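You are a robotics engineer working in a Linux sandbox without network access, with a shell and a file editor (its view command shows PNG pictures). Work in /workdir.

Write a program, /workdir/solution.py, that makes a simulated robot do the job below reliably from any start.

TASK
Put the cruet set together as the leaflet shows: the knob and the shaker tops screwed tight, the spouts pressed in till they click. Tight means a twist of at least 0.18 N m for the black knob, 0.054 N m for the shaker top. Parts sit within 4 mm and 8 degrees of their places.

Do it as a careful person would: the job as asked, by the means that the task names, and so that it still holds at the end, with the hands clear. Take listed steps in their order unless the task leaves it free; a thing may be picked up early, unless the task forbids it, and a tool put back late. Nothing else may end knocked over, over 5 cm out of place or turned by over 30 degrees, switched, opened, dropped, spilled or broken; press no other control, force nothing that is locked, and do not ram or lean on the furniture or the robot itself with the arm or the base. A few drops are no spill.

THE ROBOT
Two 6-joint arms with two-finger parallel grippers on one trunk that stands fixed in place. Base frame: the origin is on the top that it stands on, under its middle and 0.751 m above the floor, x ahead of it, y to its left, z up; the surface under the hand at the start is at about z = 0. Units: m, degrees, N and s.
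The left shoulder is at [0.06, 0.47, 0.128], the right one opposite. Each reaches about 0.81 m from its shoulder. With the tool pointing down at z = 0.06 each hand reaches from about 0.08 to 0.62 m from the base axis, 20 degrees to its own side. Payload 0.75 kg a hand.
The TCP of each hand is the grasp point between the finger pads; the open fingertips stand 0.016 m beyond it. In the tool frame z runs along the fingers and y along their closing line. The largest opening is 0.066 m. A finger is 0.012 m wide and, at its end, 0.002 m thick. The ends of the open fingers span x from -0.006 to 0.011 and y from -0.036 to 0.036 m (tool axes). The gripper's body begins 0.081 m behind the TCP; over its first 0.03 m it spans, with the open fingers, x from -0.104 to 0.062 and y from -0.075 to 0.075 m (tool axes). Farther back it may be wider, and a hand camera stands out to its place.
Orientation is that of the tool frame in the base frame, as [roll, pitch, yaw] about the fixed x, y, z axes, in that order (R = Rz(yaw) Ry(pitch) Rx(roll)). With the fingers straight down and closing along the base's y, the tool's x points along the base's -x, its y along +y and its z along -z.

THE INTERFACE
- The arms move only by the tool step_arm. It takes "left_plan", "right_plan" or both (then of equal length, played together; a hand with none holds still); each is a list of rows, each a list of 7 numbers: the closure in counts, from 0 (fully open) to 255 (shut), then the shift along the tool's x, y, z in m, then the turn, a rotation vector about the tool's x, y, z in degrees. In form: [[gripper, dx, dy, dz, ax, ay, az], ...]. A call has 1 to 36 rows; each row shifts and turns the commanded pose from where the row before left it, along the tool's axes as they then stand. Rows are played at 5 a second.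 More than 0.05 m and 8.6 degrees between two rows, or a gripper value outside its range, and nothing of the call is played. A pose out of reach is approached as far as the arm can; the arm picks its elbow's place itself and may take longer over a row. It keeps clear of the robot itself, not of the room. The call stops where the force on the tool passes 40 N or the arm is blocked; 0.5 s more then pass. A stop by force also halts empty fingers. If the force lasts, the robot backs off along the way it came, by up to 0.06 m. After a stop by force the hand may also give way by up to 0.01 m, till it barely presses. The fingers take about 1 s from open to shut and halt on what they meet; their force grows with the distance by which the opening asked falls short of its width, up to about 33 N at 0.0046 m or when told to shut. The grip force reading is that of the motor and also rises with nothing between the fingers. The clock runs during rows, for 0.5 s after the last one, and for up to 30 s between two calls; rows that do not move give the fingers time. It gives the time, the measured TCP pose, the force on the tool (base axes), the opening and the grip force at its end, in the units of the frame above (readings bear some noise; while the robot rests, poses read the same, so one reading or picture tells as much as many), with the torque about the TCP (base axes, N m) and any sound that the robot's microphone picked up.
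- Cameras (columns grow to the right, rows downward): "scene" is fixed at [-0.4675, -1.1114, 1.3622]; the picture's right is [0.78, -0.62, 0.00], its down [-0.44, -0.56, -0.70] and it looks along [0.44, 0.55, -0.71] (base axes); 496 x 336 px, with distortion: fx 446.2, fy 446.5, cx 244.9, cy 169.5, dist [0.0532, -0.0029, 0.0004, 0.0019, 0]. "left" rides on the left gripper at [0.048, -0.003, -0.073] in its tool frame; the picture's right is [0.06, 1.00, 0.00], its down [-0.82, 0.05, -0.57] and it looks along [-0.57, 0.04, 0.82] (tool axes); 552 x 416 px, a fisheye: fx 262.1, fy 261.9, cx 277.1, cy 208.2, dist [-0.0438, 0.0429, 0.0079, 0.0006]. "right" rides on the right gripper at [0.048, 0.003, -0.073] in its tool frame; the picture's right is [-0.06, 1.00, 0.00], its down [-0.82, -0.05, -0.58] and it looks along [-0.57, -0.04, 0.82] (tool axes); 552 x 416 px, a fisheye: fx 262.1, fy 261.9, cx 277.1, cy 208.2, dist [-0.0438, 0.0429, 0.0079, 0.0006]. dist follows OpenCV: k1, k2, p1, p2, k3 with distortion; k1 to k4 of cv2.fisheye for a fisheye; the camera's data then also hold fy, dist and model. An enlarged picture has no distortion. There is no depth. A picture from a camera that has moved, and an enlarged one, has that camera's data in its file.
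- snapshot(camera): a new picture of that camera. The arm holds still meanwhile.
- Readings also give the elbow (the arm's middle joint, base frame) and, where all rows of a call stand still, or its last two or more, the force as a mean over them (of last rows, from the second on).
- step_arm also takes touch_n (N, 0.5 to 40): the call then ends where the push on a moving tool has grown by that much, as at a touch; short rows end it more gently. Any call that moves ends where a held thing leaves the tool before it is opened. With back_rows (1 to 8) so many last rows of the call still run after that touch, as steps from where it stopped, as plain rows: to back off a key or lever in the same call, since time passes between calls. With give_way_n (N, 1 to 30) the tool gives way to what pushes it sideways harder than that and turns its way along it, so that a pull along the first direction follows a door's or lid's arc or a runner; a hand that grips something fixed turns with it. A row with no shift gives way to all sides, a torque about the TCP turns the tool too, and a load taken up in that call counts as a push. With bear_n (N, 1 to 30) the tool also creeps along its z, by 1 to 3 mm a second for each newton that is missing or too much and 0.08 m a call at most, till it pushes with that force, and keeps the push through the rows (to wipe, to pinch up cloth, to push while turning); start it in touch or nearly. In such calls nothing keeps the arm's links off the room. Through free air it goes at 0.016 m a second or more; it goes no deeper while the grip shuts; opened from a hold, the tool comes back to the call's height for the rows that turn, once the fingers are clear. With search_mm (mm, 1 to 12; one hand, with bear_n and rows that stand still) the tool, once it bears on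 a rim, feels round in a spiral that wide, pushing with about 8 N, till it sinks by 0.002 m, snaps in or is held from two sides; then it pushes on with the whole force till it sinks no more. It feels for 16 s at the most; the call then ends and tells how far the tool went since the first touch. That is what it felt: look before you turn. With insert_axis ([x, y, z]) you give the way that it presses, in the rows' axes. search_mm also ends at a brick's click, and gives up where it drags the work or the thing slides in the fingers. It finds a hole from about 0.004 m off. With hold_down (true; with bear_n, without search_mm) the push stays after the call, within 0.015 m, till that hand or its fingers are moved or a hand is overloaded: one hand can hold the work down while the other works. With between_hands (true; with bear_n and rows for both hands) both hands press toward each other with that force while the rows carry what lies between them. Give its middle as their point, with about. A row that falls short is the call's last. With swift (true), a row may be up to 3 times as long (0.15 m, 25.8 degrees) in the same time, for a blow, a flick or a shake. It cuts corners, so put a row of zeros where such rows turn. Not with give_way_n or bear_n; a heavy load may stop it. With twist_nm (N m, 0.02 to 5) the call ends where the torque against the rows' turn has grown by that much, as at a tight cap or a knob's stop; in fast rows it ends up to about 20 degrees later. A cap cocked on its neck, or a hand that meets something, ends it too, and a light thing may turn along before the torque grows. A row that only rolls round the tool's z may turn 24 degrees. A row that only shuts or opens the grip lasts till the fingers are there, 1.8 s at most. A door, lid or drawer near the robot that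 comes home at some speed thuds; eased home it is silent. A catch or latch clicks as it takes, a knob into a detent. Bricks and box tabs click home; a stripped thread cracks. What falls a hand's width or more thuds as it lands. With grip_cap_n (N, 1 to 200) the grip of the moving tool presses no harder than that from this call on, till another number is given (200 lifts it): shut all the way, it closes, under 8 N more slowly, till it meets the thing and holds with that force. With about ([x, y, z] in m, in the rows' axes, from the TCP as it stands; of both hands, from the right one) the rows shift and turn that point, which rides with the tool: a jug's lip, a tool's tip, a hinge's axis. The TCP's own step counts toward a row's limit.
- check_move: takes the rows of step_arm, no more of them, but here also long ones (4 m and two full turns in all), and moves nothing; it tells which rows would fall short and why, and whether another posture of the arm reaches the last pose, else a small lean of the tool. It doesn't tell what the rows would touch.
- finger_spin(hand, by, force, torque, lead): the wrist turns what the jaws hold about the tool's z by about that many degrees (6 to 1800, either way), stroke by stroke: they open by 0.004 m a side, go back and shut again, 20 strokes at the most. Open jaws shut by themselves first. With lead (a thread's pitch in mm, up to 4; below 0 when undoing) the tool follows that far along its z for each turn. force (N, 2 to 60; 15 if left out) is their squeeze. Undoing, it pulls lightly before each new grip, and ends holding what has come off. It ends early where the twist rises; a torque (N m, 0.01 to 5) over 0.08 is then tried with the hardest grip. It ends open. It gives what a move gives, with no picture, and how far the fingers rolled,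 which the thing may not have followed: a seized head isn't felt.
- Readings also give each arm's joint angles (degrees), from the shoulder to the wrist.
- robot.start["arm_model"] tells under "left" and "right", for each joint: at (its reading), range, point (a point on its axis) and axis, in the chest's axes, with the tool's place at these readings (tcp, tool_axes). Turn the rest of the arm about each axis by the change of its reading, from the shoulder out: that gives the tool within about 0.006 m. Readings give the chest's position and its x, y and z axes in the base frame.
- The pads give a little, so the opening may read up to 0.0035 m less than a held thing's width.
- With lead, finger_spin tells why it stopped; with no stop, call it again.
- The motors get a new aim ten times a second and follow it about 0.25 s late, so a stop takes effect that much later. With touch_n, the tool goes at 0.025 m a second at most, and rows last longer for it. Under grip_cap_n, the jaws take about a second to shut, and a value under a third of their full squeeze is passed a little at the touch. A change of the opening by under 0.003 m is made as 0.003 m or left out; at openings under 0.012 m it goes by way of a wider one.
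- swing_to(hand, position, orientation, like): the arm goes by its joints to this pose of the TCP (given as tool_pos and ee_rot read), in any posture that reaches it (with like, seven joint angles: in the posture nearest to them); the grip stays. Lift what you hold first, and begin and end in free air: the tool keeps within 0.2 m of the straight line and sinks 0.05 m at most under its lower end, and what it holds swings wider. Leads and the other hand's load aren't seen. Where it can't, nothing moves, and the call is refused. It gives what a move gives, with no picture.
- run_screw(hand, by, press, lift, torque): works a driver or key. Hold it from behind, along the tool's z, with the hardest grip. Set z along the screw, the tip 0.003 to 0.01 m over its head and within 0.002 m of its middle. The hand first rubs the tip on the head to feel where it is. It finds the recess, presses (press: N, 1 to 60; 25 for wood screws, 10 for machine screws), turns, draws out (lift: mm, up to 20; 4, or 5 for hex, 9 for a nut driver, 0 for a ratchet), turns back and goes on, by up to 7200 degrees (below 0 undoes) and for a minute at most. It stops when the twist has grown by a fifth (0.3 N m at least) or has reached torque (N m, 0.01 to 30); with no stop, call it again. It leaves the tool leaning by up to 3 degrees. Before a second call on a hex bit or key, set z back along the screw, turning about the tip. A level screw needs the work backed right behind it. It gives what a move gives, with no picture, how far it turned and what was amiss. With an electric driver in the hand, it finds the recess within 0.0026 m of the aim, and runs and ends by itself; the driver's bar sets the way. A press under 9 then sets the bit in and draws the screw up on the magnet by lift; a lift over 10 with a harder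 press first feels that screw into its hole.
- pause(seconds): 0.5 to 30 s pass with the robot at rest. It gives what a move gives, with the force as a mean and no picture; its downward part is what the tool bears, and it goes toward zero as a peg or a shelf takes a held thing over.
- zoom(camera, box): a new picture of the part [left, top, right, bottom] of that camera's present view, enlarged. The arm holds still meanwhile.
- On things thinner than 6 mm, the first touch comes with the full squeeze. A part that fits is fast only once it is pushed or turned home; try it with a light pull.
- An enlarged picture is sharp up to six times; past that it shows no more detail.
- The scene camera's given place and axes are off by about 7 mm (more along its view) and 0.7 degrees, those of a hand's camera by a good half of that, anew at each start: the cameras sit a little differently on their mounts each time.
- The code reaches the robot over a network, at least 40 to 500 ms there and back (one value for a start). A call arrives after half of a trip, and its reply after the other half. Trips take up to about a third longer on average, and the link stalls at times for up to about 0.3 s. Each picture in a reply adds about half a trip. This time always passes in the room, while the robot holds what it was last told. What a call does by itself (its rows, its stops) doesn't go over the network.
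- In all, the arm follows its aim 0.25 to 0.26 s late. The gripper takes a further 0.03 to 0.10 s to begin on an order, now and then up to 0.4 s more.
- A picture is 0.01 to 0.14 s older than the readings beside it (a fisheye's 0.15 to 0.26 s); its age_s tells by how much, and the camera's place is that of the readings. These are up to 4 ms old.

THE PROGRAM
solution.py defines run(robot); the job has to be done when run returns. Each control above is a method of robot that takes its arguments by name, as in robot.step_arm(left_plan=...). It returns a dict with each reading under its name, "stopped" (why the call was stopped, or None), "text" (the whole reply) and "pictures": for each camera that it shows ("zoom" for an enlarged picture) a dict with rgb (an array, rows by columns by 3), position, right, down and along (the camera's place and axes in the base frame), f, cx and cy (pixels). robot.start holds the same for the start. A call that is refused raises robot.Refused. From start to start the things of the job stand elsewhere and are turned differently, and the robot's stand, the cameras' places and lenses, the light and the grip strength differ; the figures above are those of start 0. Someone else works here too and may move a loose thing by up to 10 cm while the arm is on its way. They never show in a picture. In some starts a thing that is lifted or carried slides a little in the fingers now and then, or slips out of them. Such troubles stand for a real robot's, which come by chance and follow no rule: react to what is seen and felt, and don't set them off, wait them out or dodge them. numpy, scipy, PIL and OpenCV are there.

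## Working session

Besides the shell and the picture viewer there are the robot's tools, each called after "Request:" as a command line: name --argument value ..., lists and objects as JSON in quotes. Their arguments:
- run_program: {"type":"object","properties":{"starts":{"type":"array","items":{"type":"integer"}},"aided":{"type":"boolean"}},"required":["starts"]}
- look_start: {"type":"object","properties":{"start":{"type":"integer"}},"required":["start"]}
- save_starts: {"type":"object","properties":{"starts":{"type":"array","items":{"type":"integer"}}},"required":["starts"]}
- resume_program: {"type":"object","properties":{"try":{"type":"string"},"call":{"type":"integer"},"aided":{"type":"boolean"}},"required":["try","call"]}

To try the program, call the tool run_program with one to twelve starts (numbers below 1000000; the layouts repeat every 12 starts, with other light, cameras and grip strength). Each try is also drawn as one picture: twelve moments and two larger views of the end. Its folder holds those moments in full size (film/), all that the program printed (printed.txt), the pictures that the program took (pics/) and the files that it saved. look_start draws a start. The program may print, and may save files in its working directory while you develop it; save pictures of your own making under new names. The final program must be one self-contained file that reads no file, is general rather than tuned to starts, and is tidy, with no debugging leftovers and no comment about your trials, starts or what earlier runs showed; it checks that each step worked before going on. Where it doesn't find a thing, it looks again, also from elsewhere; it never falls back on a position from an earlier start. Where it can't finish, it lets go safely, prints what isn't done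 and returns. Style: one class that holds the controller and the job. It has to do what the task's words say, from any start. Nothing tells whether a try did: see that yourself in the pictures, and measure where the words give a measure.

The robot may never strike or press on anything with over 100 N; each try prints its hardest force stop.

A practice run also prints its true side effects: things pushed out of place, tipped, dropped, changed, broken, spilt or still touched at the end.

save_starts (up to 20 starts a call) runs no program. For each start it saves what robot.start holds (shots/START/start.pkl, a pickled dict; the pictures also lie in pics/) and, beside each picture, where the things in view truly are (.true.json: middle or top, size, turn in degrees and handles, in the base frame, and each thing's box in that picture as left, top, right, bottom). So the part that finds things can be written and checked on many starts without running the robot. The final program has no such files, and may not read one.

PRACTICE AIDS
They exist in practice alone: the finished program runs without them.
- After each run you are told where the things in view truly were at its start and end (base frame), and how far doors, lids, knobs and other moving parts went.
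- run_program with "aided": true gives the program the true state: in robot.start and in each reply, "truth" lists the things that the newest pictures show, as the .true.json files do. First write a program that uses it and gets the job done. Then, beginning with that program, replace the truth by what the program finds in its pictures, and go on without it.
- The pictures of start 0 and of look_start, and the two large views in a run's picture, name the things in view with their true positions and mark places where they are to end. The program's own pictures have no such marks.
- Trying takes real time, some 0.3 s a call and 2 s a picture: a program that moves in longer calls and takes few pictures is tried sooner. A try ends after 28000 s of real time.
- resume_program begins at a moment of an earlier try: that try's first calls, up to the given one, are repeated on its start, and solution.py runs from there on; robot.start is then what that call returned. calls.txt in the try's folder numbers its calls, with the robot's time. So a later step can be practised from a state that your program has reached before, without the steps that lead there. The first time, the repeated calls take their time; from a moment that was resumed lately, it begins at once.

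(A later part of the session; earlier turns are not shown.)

```bash
cd /workdir && cat src/b_motion.py src/d_survey.py
```

```text
class Setback(Exception):
    """A step went wrong in a way that calls for another look and another try."""


class CruetAssembler:
    """Controller for both arms, and the assembly job."""

    def __init__(self, robot):
        self.robot = robot
        self.reply = robot.start
        self.random = np.random.default_rng(0)
        self.things = {}
        self.fixtures = []
        self.views = []
        self.arms = [Record(name=hand, nominal=NOMINAL[hand], mount=(CAMERA_PLACE[hand], turn(CAMERA_TURN[hand])),
                            drift=np.zeros((6, 2)), doubt=np.tile(np.diag([(0.3 * DEG) ** 2, 0.1]), (6, 1, 1)),
                            closure=0, held=None) for hand in HANDS]
        for arm, other in zip(self.arms, self.arms[::-1]):
            arm.other = other
            self.set_errors(arm, np.zeros(len(ERROR_SIZES)))
            self.take_readings(arm)
            self.lose_anchor(arm)
        for arm in self.arms:
            arm.lens = self.make_view(arm, robot.start["pictures"][arm.name])

    # ------------------------------------------------------------------ readings

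    def call(self, name, **arguments):
        reply = getattr(self.robot, name)(**arguments)
        if "left_tool_pos" in reply:
            self.reply = reply
            for arm in self.arms:
                self.take_readings(arm)
        return reply

    @staticmethod
    def reconcile(arm, angles, position, frame, weights):
        """Joint angles that agree best with rounded angles and a rounded TCP pose."""
        origin, attitude = forward(arm.nominal, angles)
        weights = np.repeat(weights, 3)
        gap = np.r_[position - origin, turn_vector(frame @ attitude.T)]
        rows = np.vstack([jacobian(arm.nominal, angles, origin) * weights[:, None], np.eye(6)])
        return angles + np.linalg.lstsq(rows, np.r_[gap * weights, np.zeros(6)], rcond=None)[0]

    def take_readings(self, arm):
        hand, reply = arm.name, self.reply
        angles = np.delete(reply[hand + "_joint angles"], 2) * DEG * JOINT_SIGNS[hand]
        frame = Rotation.from_euler("xyz", reply[hand + "_ee_rot"], degrees=True).as_matrix()
        arm.reading = self.reconcile(arm, angles, reply[hand + "_tool_pos"], frame, [6.0, 0.6])
        arm.opening = reply[hand + "_gripper_width"]
        self.carry_along(arm)

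    def carry_along(self, arm):
        if arm.held:
            position, frame = self.pose(arm)
            arm.held.thing.position, arm.held.thing.frame = position + frame @ arm.held.position, frame @ arm.held.frame

    def hold(self, arm, thing, seen):
        """Note that a hand has a thing, and where that is now."""
        position, frame = self.pose(arm)
        arm.held = Record(thing=thing, position=(seen.position - position) @ frame, frame=frame.T @ seen.frame)
        self.carry_along(arm)

    @staticmethod
    def joints(arm):
        return arm.reading + arm.errors[:6]

    def pose(self, arm):
        return forward(arm, self.joints(arm))

    # ------------------------------------------------------------------ servoing

    @staticmethod
    def servo_lag(arm, q):
        """Gravity sag and half the friction band of each joint."""
        position, frame, axes, points = arm_frames(arm, q)
        masses = LINK_MASSES + (arm.held.thing.shape.mass if arm.held else 0,)
        centres = (points[2], points[3], points[3] + 0.1 * frame[:, 2], position)
        torque = sum(-9.81 * mass * np.cross(axes, centre - points)[:, 2] * (np.arange(6) < carriers)
                     for mass, centre, carriers in zip(masses, centres, (2, 3, 6, 6)))
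        sag = torque / STIFFNESS
        return sag, FRICTION + LOAD_FRICTION * abs(sag)

    def command_for(self, arm, reading):
        sag, band = self.servo_lag(arm, reading)
        return reading - sag - arm.drift[:, 0] + arm.direction * band * (1 + arm.drift[:, 1])

    def learn_lag(self, arm, travelled):
        """Kalman update of each joint's offset and friction from where it came to rest."""
        surprise = self.command_for(arm, arm.reading) - arm.command
        row = np.stack([np.ones(6), -arm.direction * self.servo_lag(arm, arm.reading)[1]], 1)
        arm.doubt[:, 0, 0] += (0.25 * DEG) ** 2 * min(1.0, 0.08 + travelled / (15 * DEG))
        spread = apply(arm.doubt, row)
        gain = spread / (dot(row, spread) + (0.13 * DEG) ** 2)[:, None]
        arm.drift += gain * np.clip(surprise, -DEG, DEG)[:, None]
        arm.drift[:, 1] = np.clip(arm.drift[:, 1], -0.7, 1.0)
        arm.doubt -= gain[:, :, None] * spread[:, None, :]

    def lose_anchor(self, arm):
        """The robot has changed the commanded pose by itself: estimate it."""
        arm.direction = np.zeros(6)
        arm.command = self.command_for(arm, arm.reading)
        arm.anchored = False

    def anchor(self, arm):
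        """Make the commanded pose known again; only in free air."""
        if arm.anchored:
            return
        position, frame = forward(arm.nominal, arm.command)
        angles = Rotation.from_matrix(frame).as_euler("xyz", degrees=True)
        try:
            self.call("swing_to", hand=arm.name, position=position.tolist(), orientation=angles.tolist(),
                      like=list(self.reply[arm.name + "_joint angles"]))
        except self.robot.Refused:
            return
        arm.anchored = True
        arm.drift[:, 0] = 0
        arm.doubt[:, 0, 0] = (0.3 * DEG) ** 2

    def rows_for(self, arm, path):
        """step_arm rows that take the true joints along a path, allowing for sag and friction."""
        rows, expected = [], arm.reading
        for q in path:
            move = q - arm.errors[:6] - expected
            moving = abs(move) > 0.05 * DEG
            arm.direction = np.where(moving, np.sign(move), arm.direction)
            expected = expected + move * moving
            command = self.command_for(arm, expected)
            for pieces in itertools.count(1):
                positions, frames = forward(arm.nominal, np.linspace(arm.command, command, pieces + 1))
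                back = np.swapaxes(frames[:-1], 1, 2)
                shifts, turns = apply(back, np.diff(positions, axis=0)), turn_vector(back @ frames[1:]) / DEG
                if norm(shifts).max() < 0.049 and norm(turns).max() < 8.5:
                    break
            rows += [[arm.closure] + row for row in np.hstack([shifts, turns]).tolist()]
            arm.command = command
        return rows

    def send(self, arm, rows, **options):
        """Play rows; tells whether all of them ran."""
        for first in range(0, len(rows), 36):
            reply = self.call("step_arm", **{arm.name + "_plan": rows[first:first + 36]}, **options)
            if reply["stopped"] or "out of reach" in reply["text"]:
                self.lose_anchor(arm)
                return False
        return True

    @staticmethod
    def still_rows(arm, count):
        return [[arm.closure] + [0.0] * 6] * count

    def follow(self, arm, path, free=True, **options):
        """Move along true joint angles; in free air the servo model learns from the result."""
        start = arm.reading
        if not self.send(arm, self.rows_for(arm, path) + self.still_rows(arm, 1), **options):
            raise Setback("the %s arm was stopped: %s" % (arm.name, self.reply["stopped"]))
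        if free:
            self.learn_lag(arm, abs(arm.reading - start)[:5].max())

    def straight_path(self, arm, position, frame, step, start=None):
        """Joint path along a straight line of the TCP."""
        origin, attitude = start or self.pose(arm)
        twist = turn_vector(frame @ attitude.T)
        count = int(max(norm(position - origin) / step, norm(twist) / (5 * DEG))) + 1
        share = np.arange(1, count + 1)[:, None] / count
        path, slack = inverse(arm, origin + share * (position - origin), turn(share * twist) @ attitude)
        if slack.min() < -6 * DEG or path[:, 2].min() < 14 * DEG:
            raise Setback("the %s arm cannot move straight there" % arm.name)
        return path

    def move_straight(self, arm, position, frame=None, step=0.012, free=True):
        frame = self.pose(arm)[1] if frame is None else frame
        self.follow(arm, self.straight_path(arm, position, frame, step), free)

    def set_opening(self, arm, width, **options):
        arm.closure = int(round(255 * np.clip(1 - width / FULL_OPENING, 0, 1)))
        return self.send(arm, self.still_rows(arm, 2), **options)

    # ------------------------------------------------------------------ obstacles and paths

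    def scenery(self, without=()):
        """Solids of everything that stands in the room."""
        things = [placed_solids(thing.shape.solids, thing.position, thing.frame)
                  for name, thing in self.things.items() if name not in without]
        return np.vstack([ROBOT_SOLIDS] + self.fixtures + things)

    def arm_solids(self, arm):
        position, frame, _, points = arm_frames(arm, self.joints(arm))
        return np.vstack([placed_solids(HAND_SOLIDS, position, frame),
                          rod_between(points[1], points[2], 0.05), rod_between(points[2], points[3], 0.04)])

    def obstacles(self, arm):
        return np.vstack([self.scenery([arm.held.thing.name] if arm.held else ()), self.arm_solids(arm.other)])

    @staticmethod
    def load_balls(held):
        balls = held.thing.shape.balls.copy()
        balls[:, :3] = held.position + balls[:, :3] @ held.frame.T
        return balls

    def moving_balls(self, arm):
        balls = hand_balls(arm.opening)
        return np.vstack([balls, self.load_balls(arm.held)]) if arm.held else balls

    @staticmethod
    def clearance(arm, q, balls, solids, limit=0.03):
        """Least distance from the hand's balls and the forearm to the solids, for each posture."""
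        position, frame, _, points = arm_frames(arm, q)
        centres = position[..., None, :] + balls[:, :3] @ np.swapaxes(frame, -1, -2)
        gaps = np.full(centres.shape[:-1], float(limit))
        for group in (balls[:, 3] <= 0.016, balls[:, 3] > 0.016):
            if group.any():
                radii = balls[group, 3]
                gaps[..., group] = distance_to(solids, centres[..., group, :], limit + radii.max()) - radii
        elbow, wrist = points[..., 2:3, :], points[..., 3:4, :]
        forearm = wrist + np.linspace(0.15, 1, 6)[:, None] * (elbow - wrist)
        forearm_gap = distance_to(solids, forearm, limit + 0.035) - 0.035
        bulky = (balls[:, 2] > -0.13) & (balls[:, 3] > 0.012)
        offset, back = centres[..., bulky, :] - wrist, unit(elbow - wrist)
        own_gap = norm(offset - np.maximum(dot(offset, back), 0)[..., None] * back) - balls[bulky, 3] - 0.02
        return np.minimum(np.concatenate([gaps, forearm_gap, 3 * own_gap], -1).min(-1), limit)

    @staticmethod
    def joint_path(arm, corners, step):
        """Evenly timed postures along straight joint moves, easing in and out."""
        dense = np.vstack([np.linspace(a, b, 30, endpoint=False) for a, b in zip(corners, corners[1:])]
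                          + [corners[-1]])
        positions, frames = forward(arm, dense)
        turned = norm(turn_vector(np.swapaxes(frames[:-1], 1, 2) @ frames[1:]))
        effort = np.maximum.reduce([norm(np.diff(positions, axis=0)), turned * 0.25,
                                    abs(np.diff(dense, axis=0)).max(1) * 0.2])
        way = np.r_[0, np.cumsum(effort + 1e-9)]
        speeds = np.r_[0.5, np.ones(int(way[-1] / step)), 0.6, 0.25]
        marks = np.cumsum(speeds) / speeds.sum() * way[-1]
        return np.stack([np.interp(marks, way, column) for column in dense.T], 1)

    @staticmethod
    def raised(arm, q, height):
        """A posture with the hand higher: straight up if the arm can, else by the shoulder."""
        position, frame = forward(arm, q)
        lifted, slack = inverse(arm, position + height * UP, frame)
        if slack > 0 and abs(lifted - q).max() < 70 * DEG:
            return lifted
        reach = max(norm((position - arm.shoulder)[:2]), 0.25)
        return np.maximum(q - np.eye(6)[1] * height / reach, JOINT_LOW)

    def find_route(self, arm, goal, margin):
        start, balls, solids = self.joints(arm), self.moving_balls(arm), self.obstacles(arm)
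        ends = self.clearance(arm, np.array([start, goal]), balls, solids, margin)
        tips = forward(arm, np.array([start, goal]))[0]

        def is_free(corners):
            path = self.joint_path(arm, corners, 0.012)
            away = np.maximum(norm(forward(arm, path)[0][:, None] - tips), 0.1 * norm(path[:, None] - [start, goal]))
            needed = np.minimum((ends - 1.5 * MM + 0.15 * away).min(1), margin - 1e-6)
            return (self.clearance(arm, path, balls, solids, margin) >= needed).all()

        heights = sorted(itertools.product((0, 0.05, 0.11, 0.19), repeat=2), key=sum)
        for up, down in heights:
            corners = [start, self.raised(arm, start, up) if up else start,
                       self.raised(arm, goal, down) if down else goal, goal]
            if is_free(corners):
                return corners
        for _ in range(120):
            up, down = self.random.uniform(0.02, 0.15, 2)
            middle = start + self.random.uniform(0.2, 0.8, 6) * (goal - start)
            middle = self.raised(arm, middle + self.random.normal(0, 12 * DEG, 6), self.random.uniform(0.05, 0.25))
            corners = [start, self.raised(arm, start, up), np.clip(middle, JOINT_LOW, JOINT_HIGH),
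                       self.raised(arm, goal, down), goal]
            if is_free(corners):
                return corners
        return None

    @staticmethod
    def rest_posture(arm):
        side = SIDE[arm.name]
        return inverse(arm, np.array([0.3, 0.42 * side, 0.3]), tool_frame(-0.7 * side, 0.15))[0]

    def travel(self, arm, goal, margin=0.025, step=0.033):
        """Go to a posture round all that is known, moving the other arm away if need be."""
        corners = self.find_route(arm, goal, margin)
        if corners is None:
            aside = self.find_route(arm.other, self.rest_posture(arm.other), margin)
            if aside is not None:
                self.anchor(arm.other)
                self.follow(arm.other, self.joint_path(arm.other, aside, step))
            corners = self.find_route(arm, goal, margin) or self.find_route(arm, goal, margin / 2)
        if corners is None:
            raise Setback("no free way for the %s arm" % arm.name)
        self.anchor(arm)
        self.follow(arm, self.joint_path(arm, corners, step))

    # ------------------------------------------------------------------ pictures

    @staticmethod
    def picture_frame(picture):
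        left, _, right = np.linalg.svd(np.array([picture["right"], picture["down"], picture["along"]]).T)
        return left @ right

    def make_view(self, arm, picture):
        place, attitude = arm.mount
        frame = self.picture_frame(picture) @ attitude.T
        reading = self.reconcile(arm, arm.reading, picture["position"] - frame @ place, frame, [8.0, 3.0])
        view = Record(arm=arm, rgb=picture["rgb"], size=picture["rgb"].shape[1::-1], reading=reading, slack=scatter(1.5),
                      focal=np.array([picture["f"], picture.get("fy", picture["f"])]),
                      middle=np.array([picture["cx"], picture["cy"]]),
                      dist=np.r_[picture["dist"][::-1], 1] if picture.get("model") == "fisheye" else None,
                      postures=[(each, each.reading, each.opening) for each in self.arms])
        view.centre, view.frame = self.camera_pose(arm, view.reading)
        return view

    def snapshot(self, arm):
        return self.make_view(arm, self.call("snapshot", camera=arm.name)["pictures"][arm.name])

    def preview(self, arm, q):
        """The camera's view from a posture, without a picture."""
        view = Record(**vars(arm.lens))
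        view.postures = [(arm, q - arm.errors[:6], arm.opening), (arm.other, arm.other.reading, arm.other.opening)]
        view.centre, view.frame = self.camera_pose(arm, q - arm.errors[:6])
        return view

    def zoom(self, arm, centre, radius):
        """An enlarged picture of a ball in the room, or the whole picture if that does not fit."""
        lens = self.preview(arm, self.joints(arm))
        rim = project(lens, centre + radius * heading(np.arange(8) * np.pi / 4) @ frame_along(centre - lens.centre).T)
        half = max(np.ptp(rim, axis=0).max() / 2, 46)
        if half > 150:
            return self.snapshot(arm)
        middle = np.clip((rim.min(0) + rim.max(0)) / 2, half, np.array(lens.size) - half)
        reply = self.call("zoom", camera=arm.name, box=np.r_[middle - half, middle + half].tolist())
        return self.make_view(arm, reply["pictures"]["zoom"])

    def go_and_see(self, arm, points, worth, solids, nearest=0.13):
        """Bring a camera to where it shows the points, from the direction of most worth."""
        count, target = 2500, points.mean(0)
        rise = np.arcsin(self.random.uniform(0.1, 1, (count, 1)))
        sights = heading(self.random.uniform(0, 2 * np.pi, count)) * np.cos(rise) + UP * np.sin(rise)
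        distances = nearest + self.random.exponential(0.05, count)
        aims = frame_along(np.array([-0.25, 0, 1]) + self.random.normal(0, 0.14, (count, 3)))
        frames = frame_along(-sights) @ turn_about(2, self.random.uniform(0, 2 * np.pi, count)) @ np.swapaxes(aims, 1, 2)
        q, slack = inverse(arm, target + sights * distances[:, None] - frames @ (arm.mount[0] + arm.errors[6:9]), frames)
        merit = worth(sights) - 5 * distances - 0.12 * norm(q - self.joints(arm))
        order = [k for k in np.argsort(-merit) if slack[k] > 2 * DEG]
        balls, obstacles = self.moving_balls(arm), self.obstacles(arm)
        for first in range(0, len(order), 60):
            batch = q[order[first:first + 60]]
            for goal in batch[self.clearance(arm, batch, balls, obstacles) > 0.02]:
                if self.unblocked(self.preview(arm, goal), points, solids).mean() > 0.8 and self.find_route(arm, goal, 0.02):
                    self.travel(arm, goal, 0.02)
                    return True
        return False


    def survey(self):
        """Photograph the table from all round and calibrate both arms on the pictures."""
        self.fixtures = [UNSEEN]
        for arm in self.arms:
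            start = self.joints(arm)
            self.follow(arm, self.joint_path(arm, [start, self.raised(arm, start, 0.06)], 0.03))
            self.lose_anchor(arm)
        self.travel(self.arms[1], self.rest_posture(self.arms[1]), 0.035)
        for arm in self.arms:
            for *position, yaw, lean in SURVEY[arm.name]:
                self.travel(arm, inverse(arm, np.array(position), tool_frame(yaw * DEG, lean * DEG))[0], 0.035)
                self.views.append(self.snapshot(arm))
            self.travel(arm, self.rest_posture(arm), 0.035)
        return self.calibrate(self.views)
```

```bash
cd /workdir && cat src/e_grasp.py src/f_handle.py src/g_screw.py x3.py
```

```text
    # ------------------------------------------------------------------ planning grasps

    def seat_of(self, name):
        """Where a part belongs, by what is known of its carrier now."""
        step = STEPS[name]
        carrier, frame = self.things[step.carrier], self.things["stand"].frame
        mouth = carrier.position + carrier.frame @ (step.place + step.depth * UP)
        return Record(position=mouth - step.depth * frame[:, 2], frame=frame, depth=step.depth, carrier=carrier)

    def ease(self, arm, positions, frames, openings, shifts, solids):
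        """How well a hand can take poses and make the shifts from them: 1 at best, -inf where it cannot."""
        poses = positions + shifts
        q, slack = inverse(arm, poses, np.broadcast_to(frames, poses.shape + (3,)))
        slack = np.where((np.ptp(q, axis=0).max(-1) < 80 * DEG) & (frames[..., 2, 2] < 0.05), slack.min(0), -1)
        gap, openings = np.full(slack.shape, -1.0), np.broadcast_to(openings, slack.shape)
        for opening in np.unique(openings):
            tried = (slack > DEG) & (openings == opening)
            gap[tried] = 0.008
            for postures in q:
                if tried.any():
                    gap[tried] = np.minimum(gap[tried], self.clearance(arm, postures[tried], hand_balls(opening), solids, 0.008))
                    tried &= gap > 1.5 * MM
        return np.where(gap > 1.5 * MM, 1 - (1 - gap / 0.008) ** 2 - 0.5 * np.exp(-abs(slack) / (8 * DEG)), -np.inf)

    def work_solids(self, name):
        """What a hand has to keep clear of while it handles a thing; it may come a little closer to the ground."""
        solids = self.scenery([name])
        solids[(solids[:, 2] < 0.006) & (solids[:, 12] > 0.1), 2] -= MM
        return solids

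    def ease_at(self, arm, thing, goal, rise, grasps, yaws, play):
        """The ease of each grasp, turned by each yaw round the thing's axis, with the thing at a goal."""
        spins = goal.frame @ turn_about(2, yaws)
        positions = goal.position + np.einsum("yij,gj->gyi", spins, [grasp.position for grasp in grasps])
        frames = spins @ np.array([grasp.frame for grasp in grasps])[:, None]
        back = -frames[..., 2] * np.array([grasp.retreat for grasp in grasps])[:, None, None]
        shifts = np.array([0 * back, back / 2, back, 0 * back + rise / 2 * UP, 0 * back + rise * UP])
        openings = np.minimum([[grasp.width + 2 * play] for grasp in grasps], FULL_OPENING)
        return self.ease(arm, positions, frames, openings, shifts, self.work_solids(thing.name)), positions, frames

    def plan_grasp(self, arm, thing, goal, rise, leans=None):
        """The best grasp with which an arm can both take a thing and lower it to a goal, or None."""
        grasps = [grasp for grasp in grasp_options(thing.shape) if leans is None or grasp.lean in leans]
        yaws = np.arange(24) * 15 * DEG
        here, _, frames = self.ease_at(arm, thing, thing, 0.025, grasps, yaws, PICK_PLAY)
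        here -= 3 * abs(frames[..., 2, 1])
        possible = np.flatnonzero(np.isfinite(here).any(1))
        if not len(possible):
            return None
        grasps, here = [grasps[k] for k in possible], here[possible]
        there = self.ease_at(arm, thing, goal, rise, grasps, yaws, RELEASE_PLAY)[0]
        liking = [min(grasp.touch / 0.012, 1) - (grasp.lean / 100) ** 2 - 6 * abs(grasp.height - thing.shape.middle[2])
                  for grasp in grasps]
        merit = here + (there.max(1, keepdims=True) if thing.shape.turned else there) + np.array(liking)[:, None]
        k, y = np.unravel_index(merit.argmax(), merit.shape)
        if not np.isfinite(merit[k, y]):
            return None
        grasp, spin = grasps[k], turn_about(2, yaws[y])
        grasp.position, grasp.frame, grasp.merit, grasp.arm = spin @ grasp.position, spin @ grasp.frame, merit[k, y], arm
        return grasp

    def plan_release(self, arm, goal, rise):
        """The attitude in which the held thing can best be lowered to a goal."""
        held = arm.held
        grasp = Record(position=-held.position @ held.frame, frame=held.frame.T, width=arm.grasp.width, retreat=arm.grasp.retreat)
        yaws = np.arange(72 if held.thing.shape.turned else 1) * 5 * DEG
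        ease, positions, frames = (part[0] for part in self.ease_at(arm, held.thing, goal, rise, [grasp], yaws, RELEASE_PLAY))
        ease -= 0.08 * norm(inverse(arm, positions, frames)[0] - self.joints(arm))
        if not np.isfinite(ease.max()):
            raise Setback("the %s cannot be put in place as it is held" % held.thing.name)
        return goal.frame @ turn_about(2, yaws[ease.argmax()])

    # ------------------------------------------------------------------ looking closely

    def nearer_arm(self, point):
        free = [arm for arm in self.arms if not arm.held]
        return min(free, key=lambda arm: norm(point - arm.shoulder))

    def close_views(self, centre, radius, solids, count=2):
        """Enlarged pictures of a place from different sides."""
        arm, views = self.nearer_arm(centre), []
        points = centre + 0.5 * min(radius, 0.03) * np.vstack([heading(np.arange(5) * 0.4 * np.pi), UP])

        def worth(sights):
            taken = sum(dot(unit(sights[:, :2]), unit((view.centre - centre)[:2])) ** 2 for view in views)
            return -6 * (sights[:, 2] - 0.6) ** 2 - 1.5 * taken

        while len(views) < count and self.go_and_see(arm, points, worth, solids, 0.12 + radius):
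            views.append(self.zoom(arm, centre, radius))
        return views

    def set_on_ground(self, thing):
        """Make a thing's pose agree with its resting on what lies under it."""
        if thing.frame[2, 2] > np.cos(4 * DEG):
            self.shift_thing(thing, np.zeros(3), turn_onto(thing.frame[:, 2], UP), middle_of(thing))
        if thing.shape.turned:
            gap = distance_to(self.scenery([thing.name]), thing.position + thing.shape.hull @ thing.frame.T, 0.02).min()
            thing.position = thing.position - UP * gap * (abs(gap) < 0.004)

    @staticmethod
    def shift_thing(thing, shift, rotation, pivot):
        thing.position, thing.frame = pivot + shift + rotation @ (thing.position - pivot), rotation @ thing.frame

    def inspect(self, thing):
        """Look at a loose thing from two sides and note exactly how it lies."""
        shape, solids = thing.shape, self.scenery([thing.name])
        views = self.close_views(middle_of(thing), shape.reach + 0.012, solids)
        frames = LOOSE_ATTITUDES if shape.turned else turn_about(2, np.arange(-12, 13, 2) * DEG) @ thing.frame
        fit = self.fit_near(shape, middle_of(thing), views, solids, frames, 0.011)
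        if fit is None or fit.merit < CLOSE_MERIT:
            raise Setback("the %s is not where it was" % thing.name)
        thing.position, thing.frame = fit.position, fit.frame
        if shape.name in ("stem", "collar") and thing.frame[2, 2] < 0:
            self.shift_thing(thing, np.zeros(3), turn(np.pi * thing.frame[:, 0]), middle_of(thing))
        if shape.turned:
            thing.frame = frame_along(thing.frame[:, 2])
        self.set_on_ground(thing)

    # ------------------------------------------------------------------ picking up and setting down

    def steer(self, arm, position, frame, tolerance, step=0.008, point=np.zeros(3)):
        """Move straight to a pose in free air, and correct until a point of the tool is where it should be."""
        for _ in range(4):
            self.move_straight(arm, position, frame, step)
            origin, attitude = self.pose(arm)
            if norm((origin + attitude @ point - position - frame @ point) * [1, 1, 0.6]) < tolerance:
                return

    def pick(self, thing, grasp):
        arm, shape = grasp.arm, thing.shape

        def target(back):
            frame = thing.frame @ grasp.frame
            return thing.position + thing.frame @ grasp.position - back * frame[:, 2], frame

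        self.travel(arm, inverse(arm, *target(grasp.retreat))[0])
        self.set_opening(arm, grasp.width + 2 * PICK_PLAY)
        view = self.zoom(arm, middle_of(thing), shape.reach + 0.012)
        view.slack = scatter(0.3)
        seen = self.refine(thing, [view], self.scenery([thing.name]), 1.5 * MM, belief((2.5, 2.5, 1), 0.7), 0.007)
        if seen.support < 0.3:
            raise Setback("the %s is not where it was" % thing.name)
        thing.position, thing.frame = seen.position, seen.frame
        self.steer(arm, *target(0.7 * grasp.retreat), 1.5 * MM)
        self.steer(arm, *target(0), 1.6 * MM)
        self.set_opening(arm, 0, grip_cap_n=GRIP_FORCE if shape.turned else 200)
        if not -4.5 * MM < arm.opening - grasp.width < 2 * MM:
            raise Setback("the %s was not gripped properly" % thing.name)
        position, frame = self.pose(arm)
        contact, across = thing.position + grasp.height * thing.frame[:, 2], frame[:, 1]
        axis = thing.frame[:, 2] - across * (thing.frame[:, 2] @ across)
        self.shift_thing(thing, across * ((position - contact) @ across), turn_onto(thing.frame[:, 2], axis), contact)
        arm.grasp = grasp
        self.hold(arm, thing, thing)
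        self.move_straight(arm, position + 0.025 * UP, frame, 0.008)
        self.check_grip(arm)

    def check_grip(self, arm):
        """See whether the held thing is still in the fingers, and how it sits there."""
        thing = arm.held.thing
        if arm.opening < arm.grasp.width - 5 * MM:
            raise Setback("the %s has slipped out of the fingers" % thing.name)
        view = self.zoom(arm, middle_of(thing), thing.shape.reach + 0.008)
        view.slack = scatter(0.4)
        prior = belief((1.2, 0.6, 1.2), (0.6, 1.2, 0.6), self.pose(arm)[1])
        self.hold(arm, thing, self.refine(thing, [view], self.scenery([thing.name]), 1.5 * MM, prior, 0.004))

    @staticmethod
    def tool_for(arm, position, frame):
        """The TCP pose that puts the held thing at a pose."""
        attitude = frame @ arm.held.frame.T
        return position - attitude @ arm.held.position, attitude

    def release(self, arm):
        """Let go, and back the fingers away from the thing."""
        arm.held = None
        self.set_opening(arm, arm.grasp.width + 2 * RELEASE_PLAY)
        position, frame = self.pose(arm)
        self.move_straight(arm, position - arm.grasp.retreat * frame[:, 2], frame, 0.008)

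    def level_route(self, arm, goal):
        """A way to a posture on which the held thing only turns about the vertical, or None."""
        start = self.joints(arm)
        (origin, attitude), (position, frame) = forward(arm, start), forward(arm, goal)
        change = frame @ attitude.T
        yaw, share = np.arctan2(change[1, 0] - change[0, 1], change[0, 0] + change[1, 1]), np.linspace(0, 1, 16)
        tilts = turn(share[:, None] * turn_vector(turn_about(2, -yaw) @ change))
        balls, solids = self.moving_balls(arm), self.obstacles(arm)
        needed = min(self.clearance(arm, np.array([start, goal]), balls, solids).min() - MM, 0.015)
        for up, way in itertools.product((0, 0.02, 0.04, 0.07, 0.11), (yaw, yaw - np.sign(yaw) * 2 * np.pi)):
            points = origin + share[:, None] * (position - origin)
            points[:, 2] = points[:, 2].max() + up
            corners, slack = inverse(arm, points, turn_about(2, share * way) @ tilts @ attitude)
            corners = [start, *corners, goal]
            if slack.min() > -3 * DEG and abs(np.diff(corners, axis=0)).max() < 70 * DEG and \
                    self.clearance(arm, self.joint_path(arm, corners, 0.012), balls, solids).min() > needed:
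                return corners
        return None

    def carry(self, arm, position, frame):
        """Bring the held thing to a pose, the last part of the way from above."""
        tool, attitude = self.tool_for(arm, position, frame)
        above, slack = inverse(arm, tool + np.array([[0.018], [0.009], [0]]) * UP, np.array([attitude] * 3))
        goal = above[np.argmax(slack > 0)]
        corners = None if arm.held.thing.shape.turned else self.level_route(arm, goal)
        if corners:
            self.follow(arm, self.joint_path(arm, corners, 0.016))
        else:
            self.travel(arm, goal, 0.02, 0.026)
        self.check_grip(arm)
        self.move_straight(arm, *self.tool_for(arm, position, frame), 0.008)

    def set_down(self, arm, goal):
        thing = arm.held.thing
        frame = self.plan_release(arm, goal, 0.02)
        self.carry(arm, goal.position + 0.012 * UP, frame)
        self.move_straight(arm, *self.tool_for(arm, goal.position - MM * UP, frame), 0.003, free=False)
        self.release(arm)
        thing.position, thing.frame = np.r_[thing.position[:2], goal.position[2]], turn_onto(thing.frame[:, 2], frame[:, 2]) @ thing.frame

    # ------------------------------------------------------------------ putting parts in place

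    def register(self, views, thing):
        """Correct pictures from one camera pose so that a thing lies in them where it is believed to be."""
        views[0].slack = scatter(2.2)
        fit = self.refine(thing, views[:1], self.scenery([thing.name]), 1.2 * MM, belief(0.01, 0.01))
        if fit.support < 0.3 or fit.tally[0, 1] < 8:
            return []
        for view in views:
            view.centre, view.slack = view.centre - fit.shifts[0][0], fit.shifts[0][1] + scatter(0.1)
        return views

    def sight_in(self, arm, seat):
        """Measure where the held part hangs against its seat, from two sides."""
        part, views = arm.held.thing, []
        mouth = seat.position + seat.depth * seat.frame[:, 2]
        if part.name == "rack":
            mouth = mouth + RACK_PLATE * UP
        points = np.vstack([mouth + 0.012 * heading(np.arange(6) * np.pi / 3) + height * UP for height in (-0.004, 0.022)])
        solids = self.scenery([part.name, seat.carrier.name])

        def worth(sights):
            taken = sum(dot(unit(sights[:, :2]), unit((view.centre - mouth)[:2])) ** 2 for view in views)
            return -6 * (sights[:, 2] - (0.3 if part.shape.turned else 0.0)) ** 2 - 3 * taken

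        for camera in [arm] * part.shape.turned + [arm.other] * 3:
            if camera is not arm and not self.go_and_see(camera, points, worth, solids, 0.2):
                break
            pictures = [self.zoom(camera, mouth + 0.005 * UP, 0.036)]
            if part.shape.reach > 0.03 and camera is not arm:
                pictures.append(self.zoom(camera, middle_of(part), part.shape.reach + 0.008))
            views += self.register(pictures, seat.carrier)
            if views:
                fit = self.refine(part, views, self.scenery([part.name]), 1.2 * MM, belief(3, 1.2), 0.006)
                lever = np.hstack([np.eye(3), skew(middle_of(fit) - mouth)])[:2]
                if fit.support > 0.35 and np.linalg.eigvalsh(lever @ fit.spread @ lever.T).max() < (0.65 * MM) ** 2 and camera is not arm:
                    self.shift_thing(part, np.zeros(3), fit.frame @ part.frame.T, self.pose(arm)[0])
                    self.hold(arm, part, part)
                    seat.position = seat.position + part.position - fit.position
                    return
        raise Setback("the %s cannot be seen over its place" % part.name)

    def line_up(self, arm, name):
        """Bring the held part exactly over its seat; returns the seat, turned as the part is."""
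        seat = self.seat_of(name)
        seat.frame = self.plan_release(arm, seat, seat.depth + HOVER)
        rise = seat.depth + (HOVER if arm.held.thing.shape.turned else 3 * HOVER)
        self.carry(arm, seat.position + rise * UP, seat.frame)
        self.sight_in(arm, seat)
        self.steer(arm, *self.tool_for(arm, seat.position + (seat.depth + 0.004) * UP, seat.frame), MM, point=arm.held.position)
        return seat

    def height_over(self, arm, seat):
        return (arm.held.thing.position - seat.position) @ seat.frame[:, 2]

    def lower(self, arm, seat, height, step):
        """Lower the held part to a height over its seat; returns by how much it falls short."""
        self.move_straight(arm, *self.tool_for(arm, seat.position + height * seat.frame[:, 2], seat.frame), step, free=False)
        return self.height_over(arm, seat) - height

    def circle(self, arm, seat, height, radius):
        """Rub the held part once round a small circle while aiming at a height over its seat."""
        position, frame = self.tool_for(arm, seat.position + height * seat.frame[:, 2], seat.frame)
        around = heading(self.random.uniform(0, 2 * np.pi) + np.arange(10) * np.pi / 4) * radius
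        self.follow(arm, inverse(arm, np.vstack([position + around, position]), np.array([frame] * 11))[0], free=False)
        return self.height_over(arm, seat) - height

    def feed(self, arm, seat, goal):
        """Lower the held part to a height over its seat in short steps, and rub it round where it catches."""
        part = arm.held.thing
        while (height := self.height_over(arm, seat)) > goal + 2 * MM:
            stride = 0.009 if height > seat.depth - 0.02 else 0.014
            caught = self.lower(arm, seat, max(height - stride, goal - 2.5 * MM), 0.004) > 2.2 * MM
            height, radii = self.height_over(arm, seat), iter((1.0, 1.6, 2.2, 2.8, 3.4, 4.0))
            while caught and height > goal + 2 * MM:
                radius = next(radii, None)
                if radius is None:
                    raise Setback("the %s does not go into its place" % part.name)
                self.circle(arm, seat, height - 4.5 * MM, radius * MM)
                caught = self.height_over(arm, seat) > max(height - 2.2 * MM, goal + 2 * MM)
            if height < seat.depth - 2 * MM:
                offset = part.position - seat.position
                seat.position += 0.5 * (offset - seat.frame[:, 2] * (offset @ seat.frame[:, 2]))

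    # ------------------------------------------------------------------ screwing

    def stroke_range(self, arm, thing, seat, grasp):
        """The widest range of yaws, from high to low, through which a grasp can turn a seated thing."""
        yaws = np.arange(72) * 5 * DEG
        ease, positions, frames = (part[0] for part in self.ease_at(arm, thing, seat, 0, [grasp], yaws, RELEASE_PLAY))
        q = inverse(arm, positions, frames)[0]
        good = (ease > 0.3) & (np.roll(ease, -1) > 0.3) & (abs(np.roll(q, -1, 0) - q).max(1) < 25 * DEG)
        lengths = [np.argmin(np.r_[np.roll(good, -k), False]) for k in range(72)]
        first = int(np.argmax(lengths))
        return yaws[first] + lengths[first] * 5 * DEG, yaws[first]

    def orbit(self, arm, seat, grasp, yaws, heights):
        """Joint angles of a grasp on a thing that is turned by yaws and raised by heights from its seat."""
        spins = seat.frame @ turn_about(2, yaws)
        return inverse(arm, seat.position + spins @ grasp.position + np.outer(heights, seat.frame[:, 2]), spins @ grasp.frame)[0]
def body(d):
    L, R = d.arms; t = L.held.thing
    seat = d.seat = d.line_up(L, 'knob'); c = d.seat_of('knob').position + .018 * UP
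    d.lower(L, seat, .006, .002); d.circle(L, seat, .005, .001); d.film(R, c, .03, 'on'); state(d, L, 'on')
    g = Record(position=-L.held.position @ L.held.frame, frame=L.held.frame.T, width=L.grasp.width, retreat=.005)
    hi, lo = d.stroke_range(L, t, seat, g); yaw = hi - (hi % (2 * np.pi)); yaw += 2 * np.pi * (yaw < lo - .1) ; d.say(hi / DEG, lo / DEG, yaw / DEG)
    h = d.height_over(L, seat); total = 0
    for k in range(9):
        while yaw > lo + 10 * DEG:
            tq = L.name + '_ft_torque'; tight = abs(d.reply[tq][2]) > .07
            by = min(yaw - lo, (6 if tight else 24 if h < .0015 else 96) * DEG); n = int(by / (8.1 * DEG)) + 1; y = yaw - by * np.arange(1, n + 1) / n
            d.follow(L, d.orbit(L, seat, g, y, h - .0015 + 0 * y), free=False); yaw -= by; total += by; h -= by / 2 / np.pi * .0015
            d.say('turned %.0f h %.1f read %.1f lag %.2f' % (total / DEG, h / MM, d.height_over(L, seat) / MM, (L.command - L.reading)[5] / DEG), 'T', d.reply[tq], 'F', d.reply['left_ft_force'], (t.position - seat.position)[:2] / MM)
            if tight: d.film(R, c, .03, 'T %.2f' % d.reply[tq][2]); d.n_tight = getattr(d, 'n_tight', 0) + 1
            if getattr(d, 'n_tight', 0) > 12 or abs(d.reply[tq][2]) > .5: return
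        d.film(R, c, .03, 'turned %.0f' % (total / DEG))
        d.set_opening(L, g.width + .010); y = np.linspace(yaw, hi, 40)[1:]; yaw = hi
        d.follow(L, d.orbit(L, seat, g, y, h + 0 * y)); d.set_opening(L, 0); state(d, L, 'regrip'); d.seat = seat; d.g = g; d.h = h; d.checkpoint('regrip%d' % k)
run = harness(body)
```

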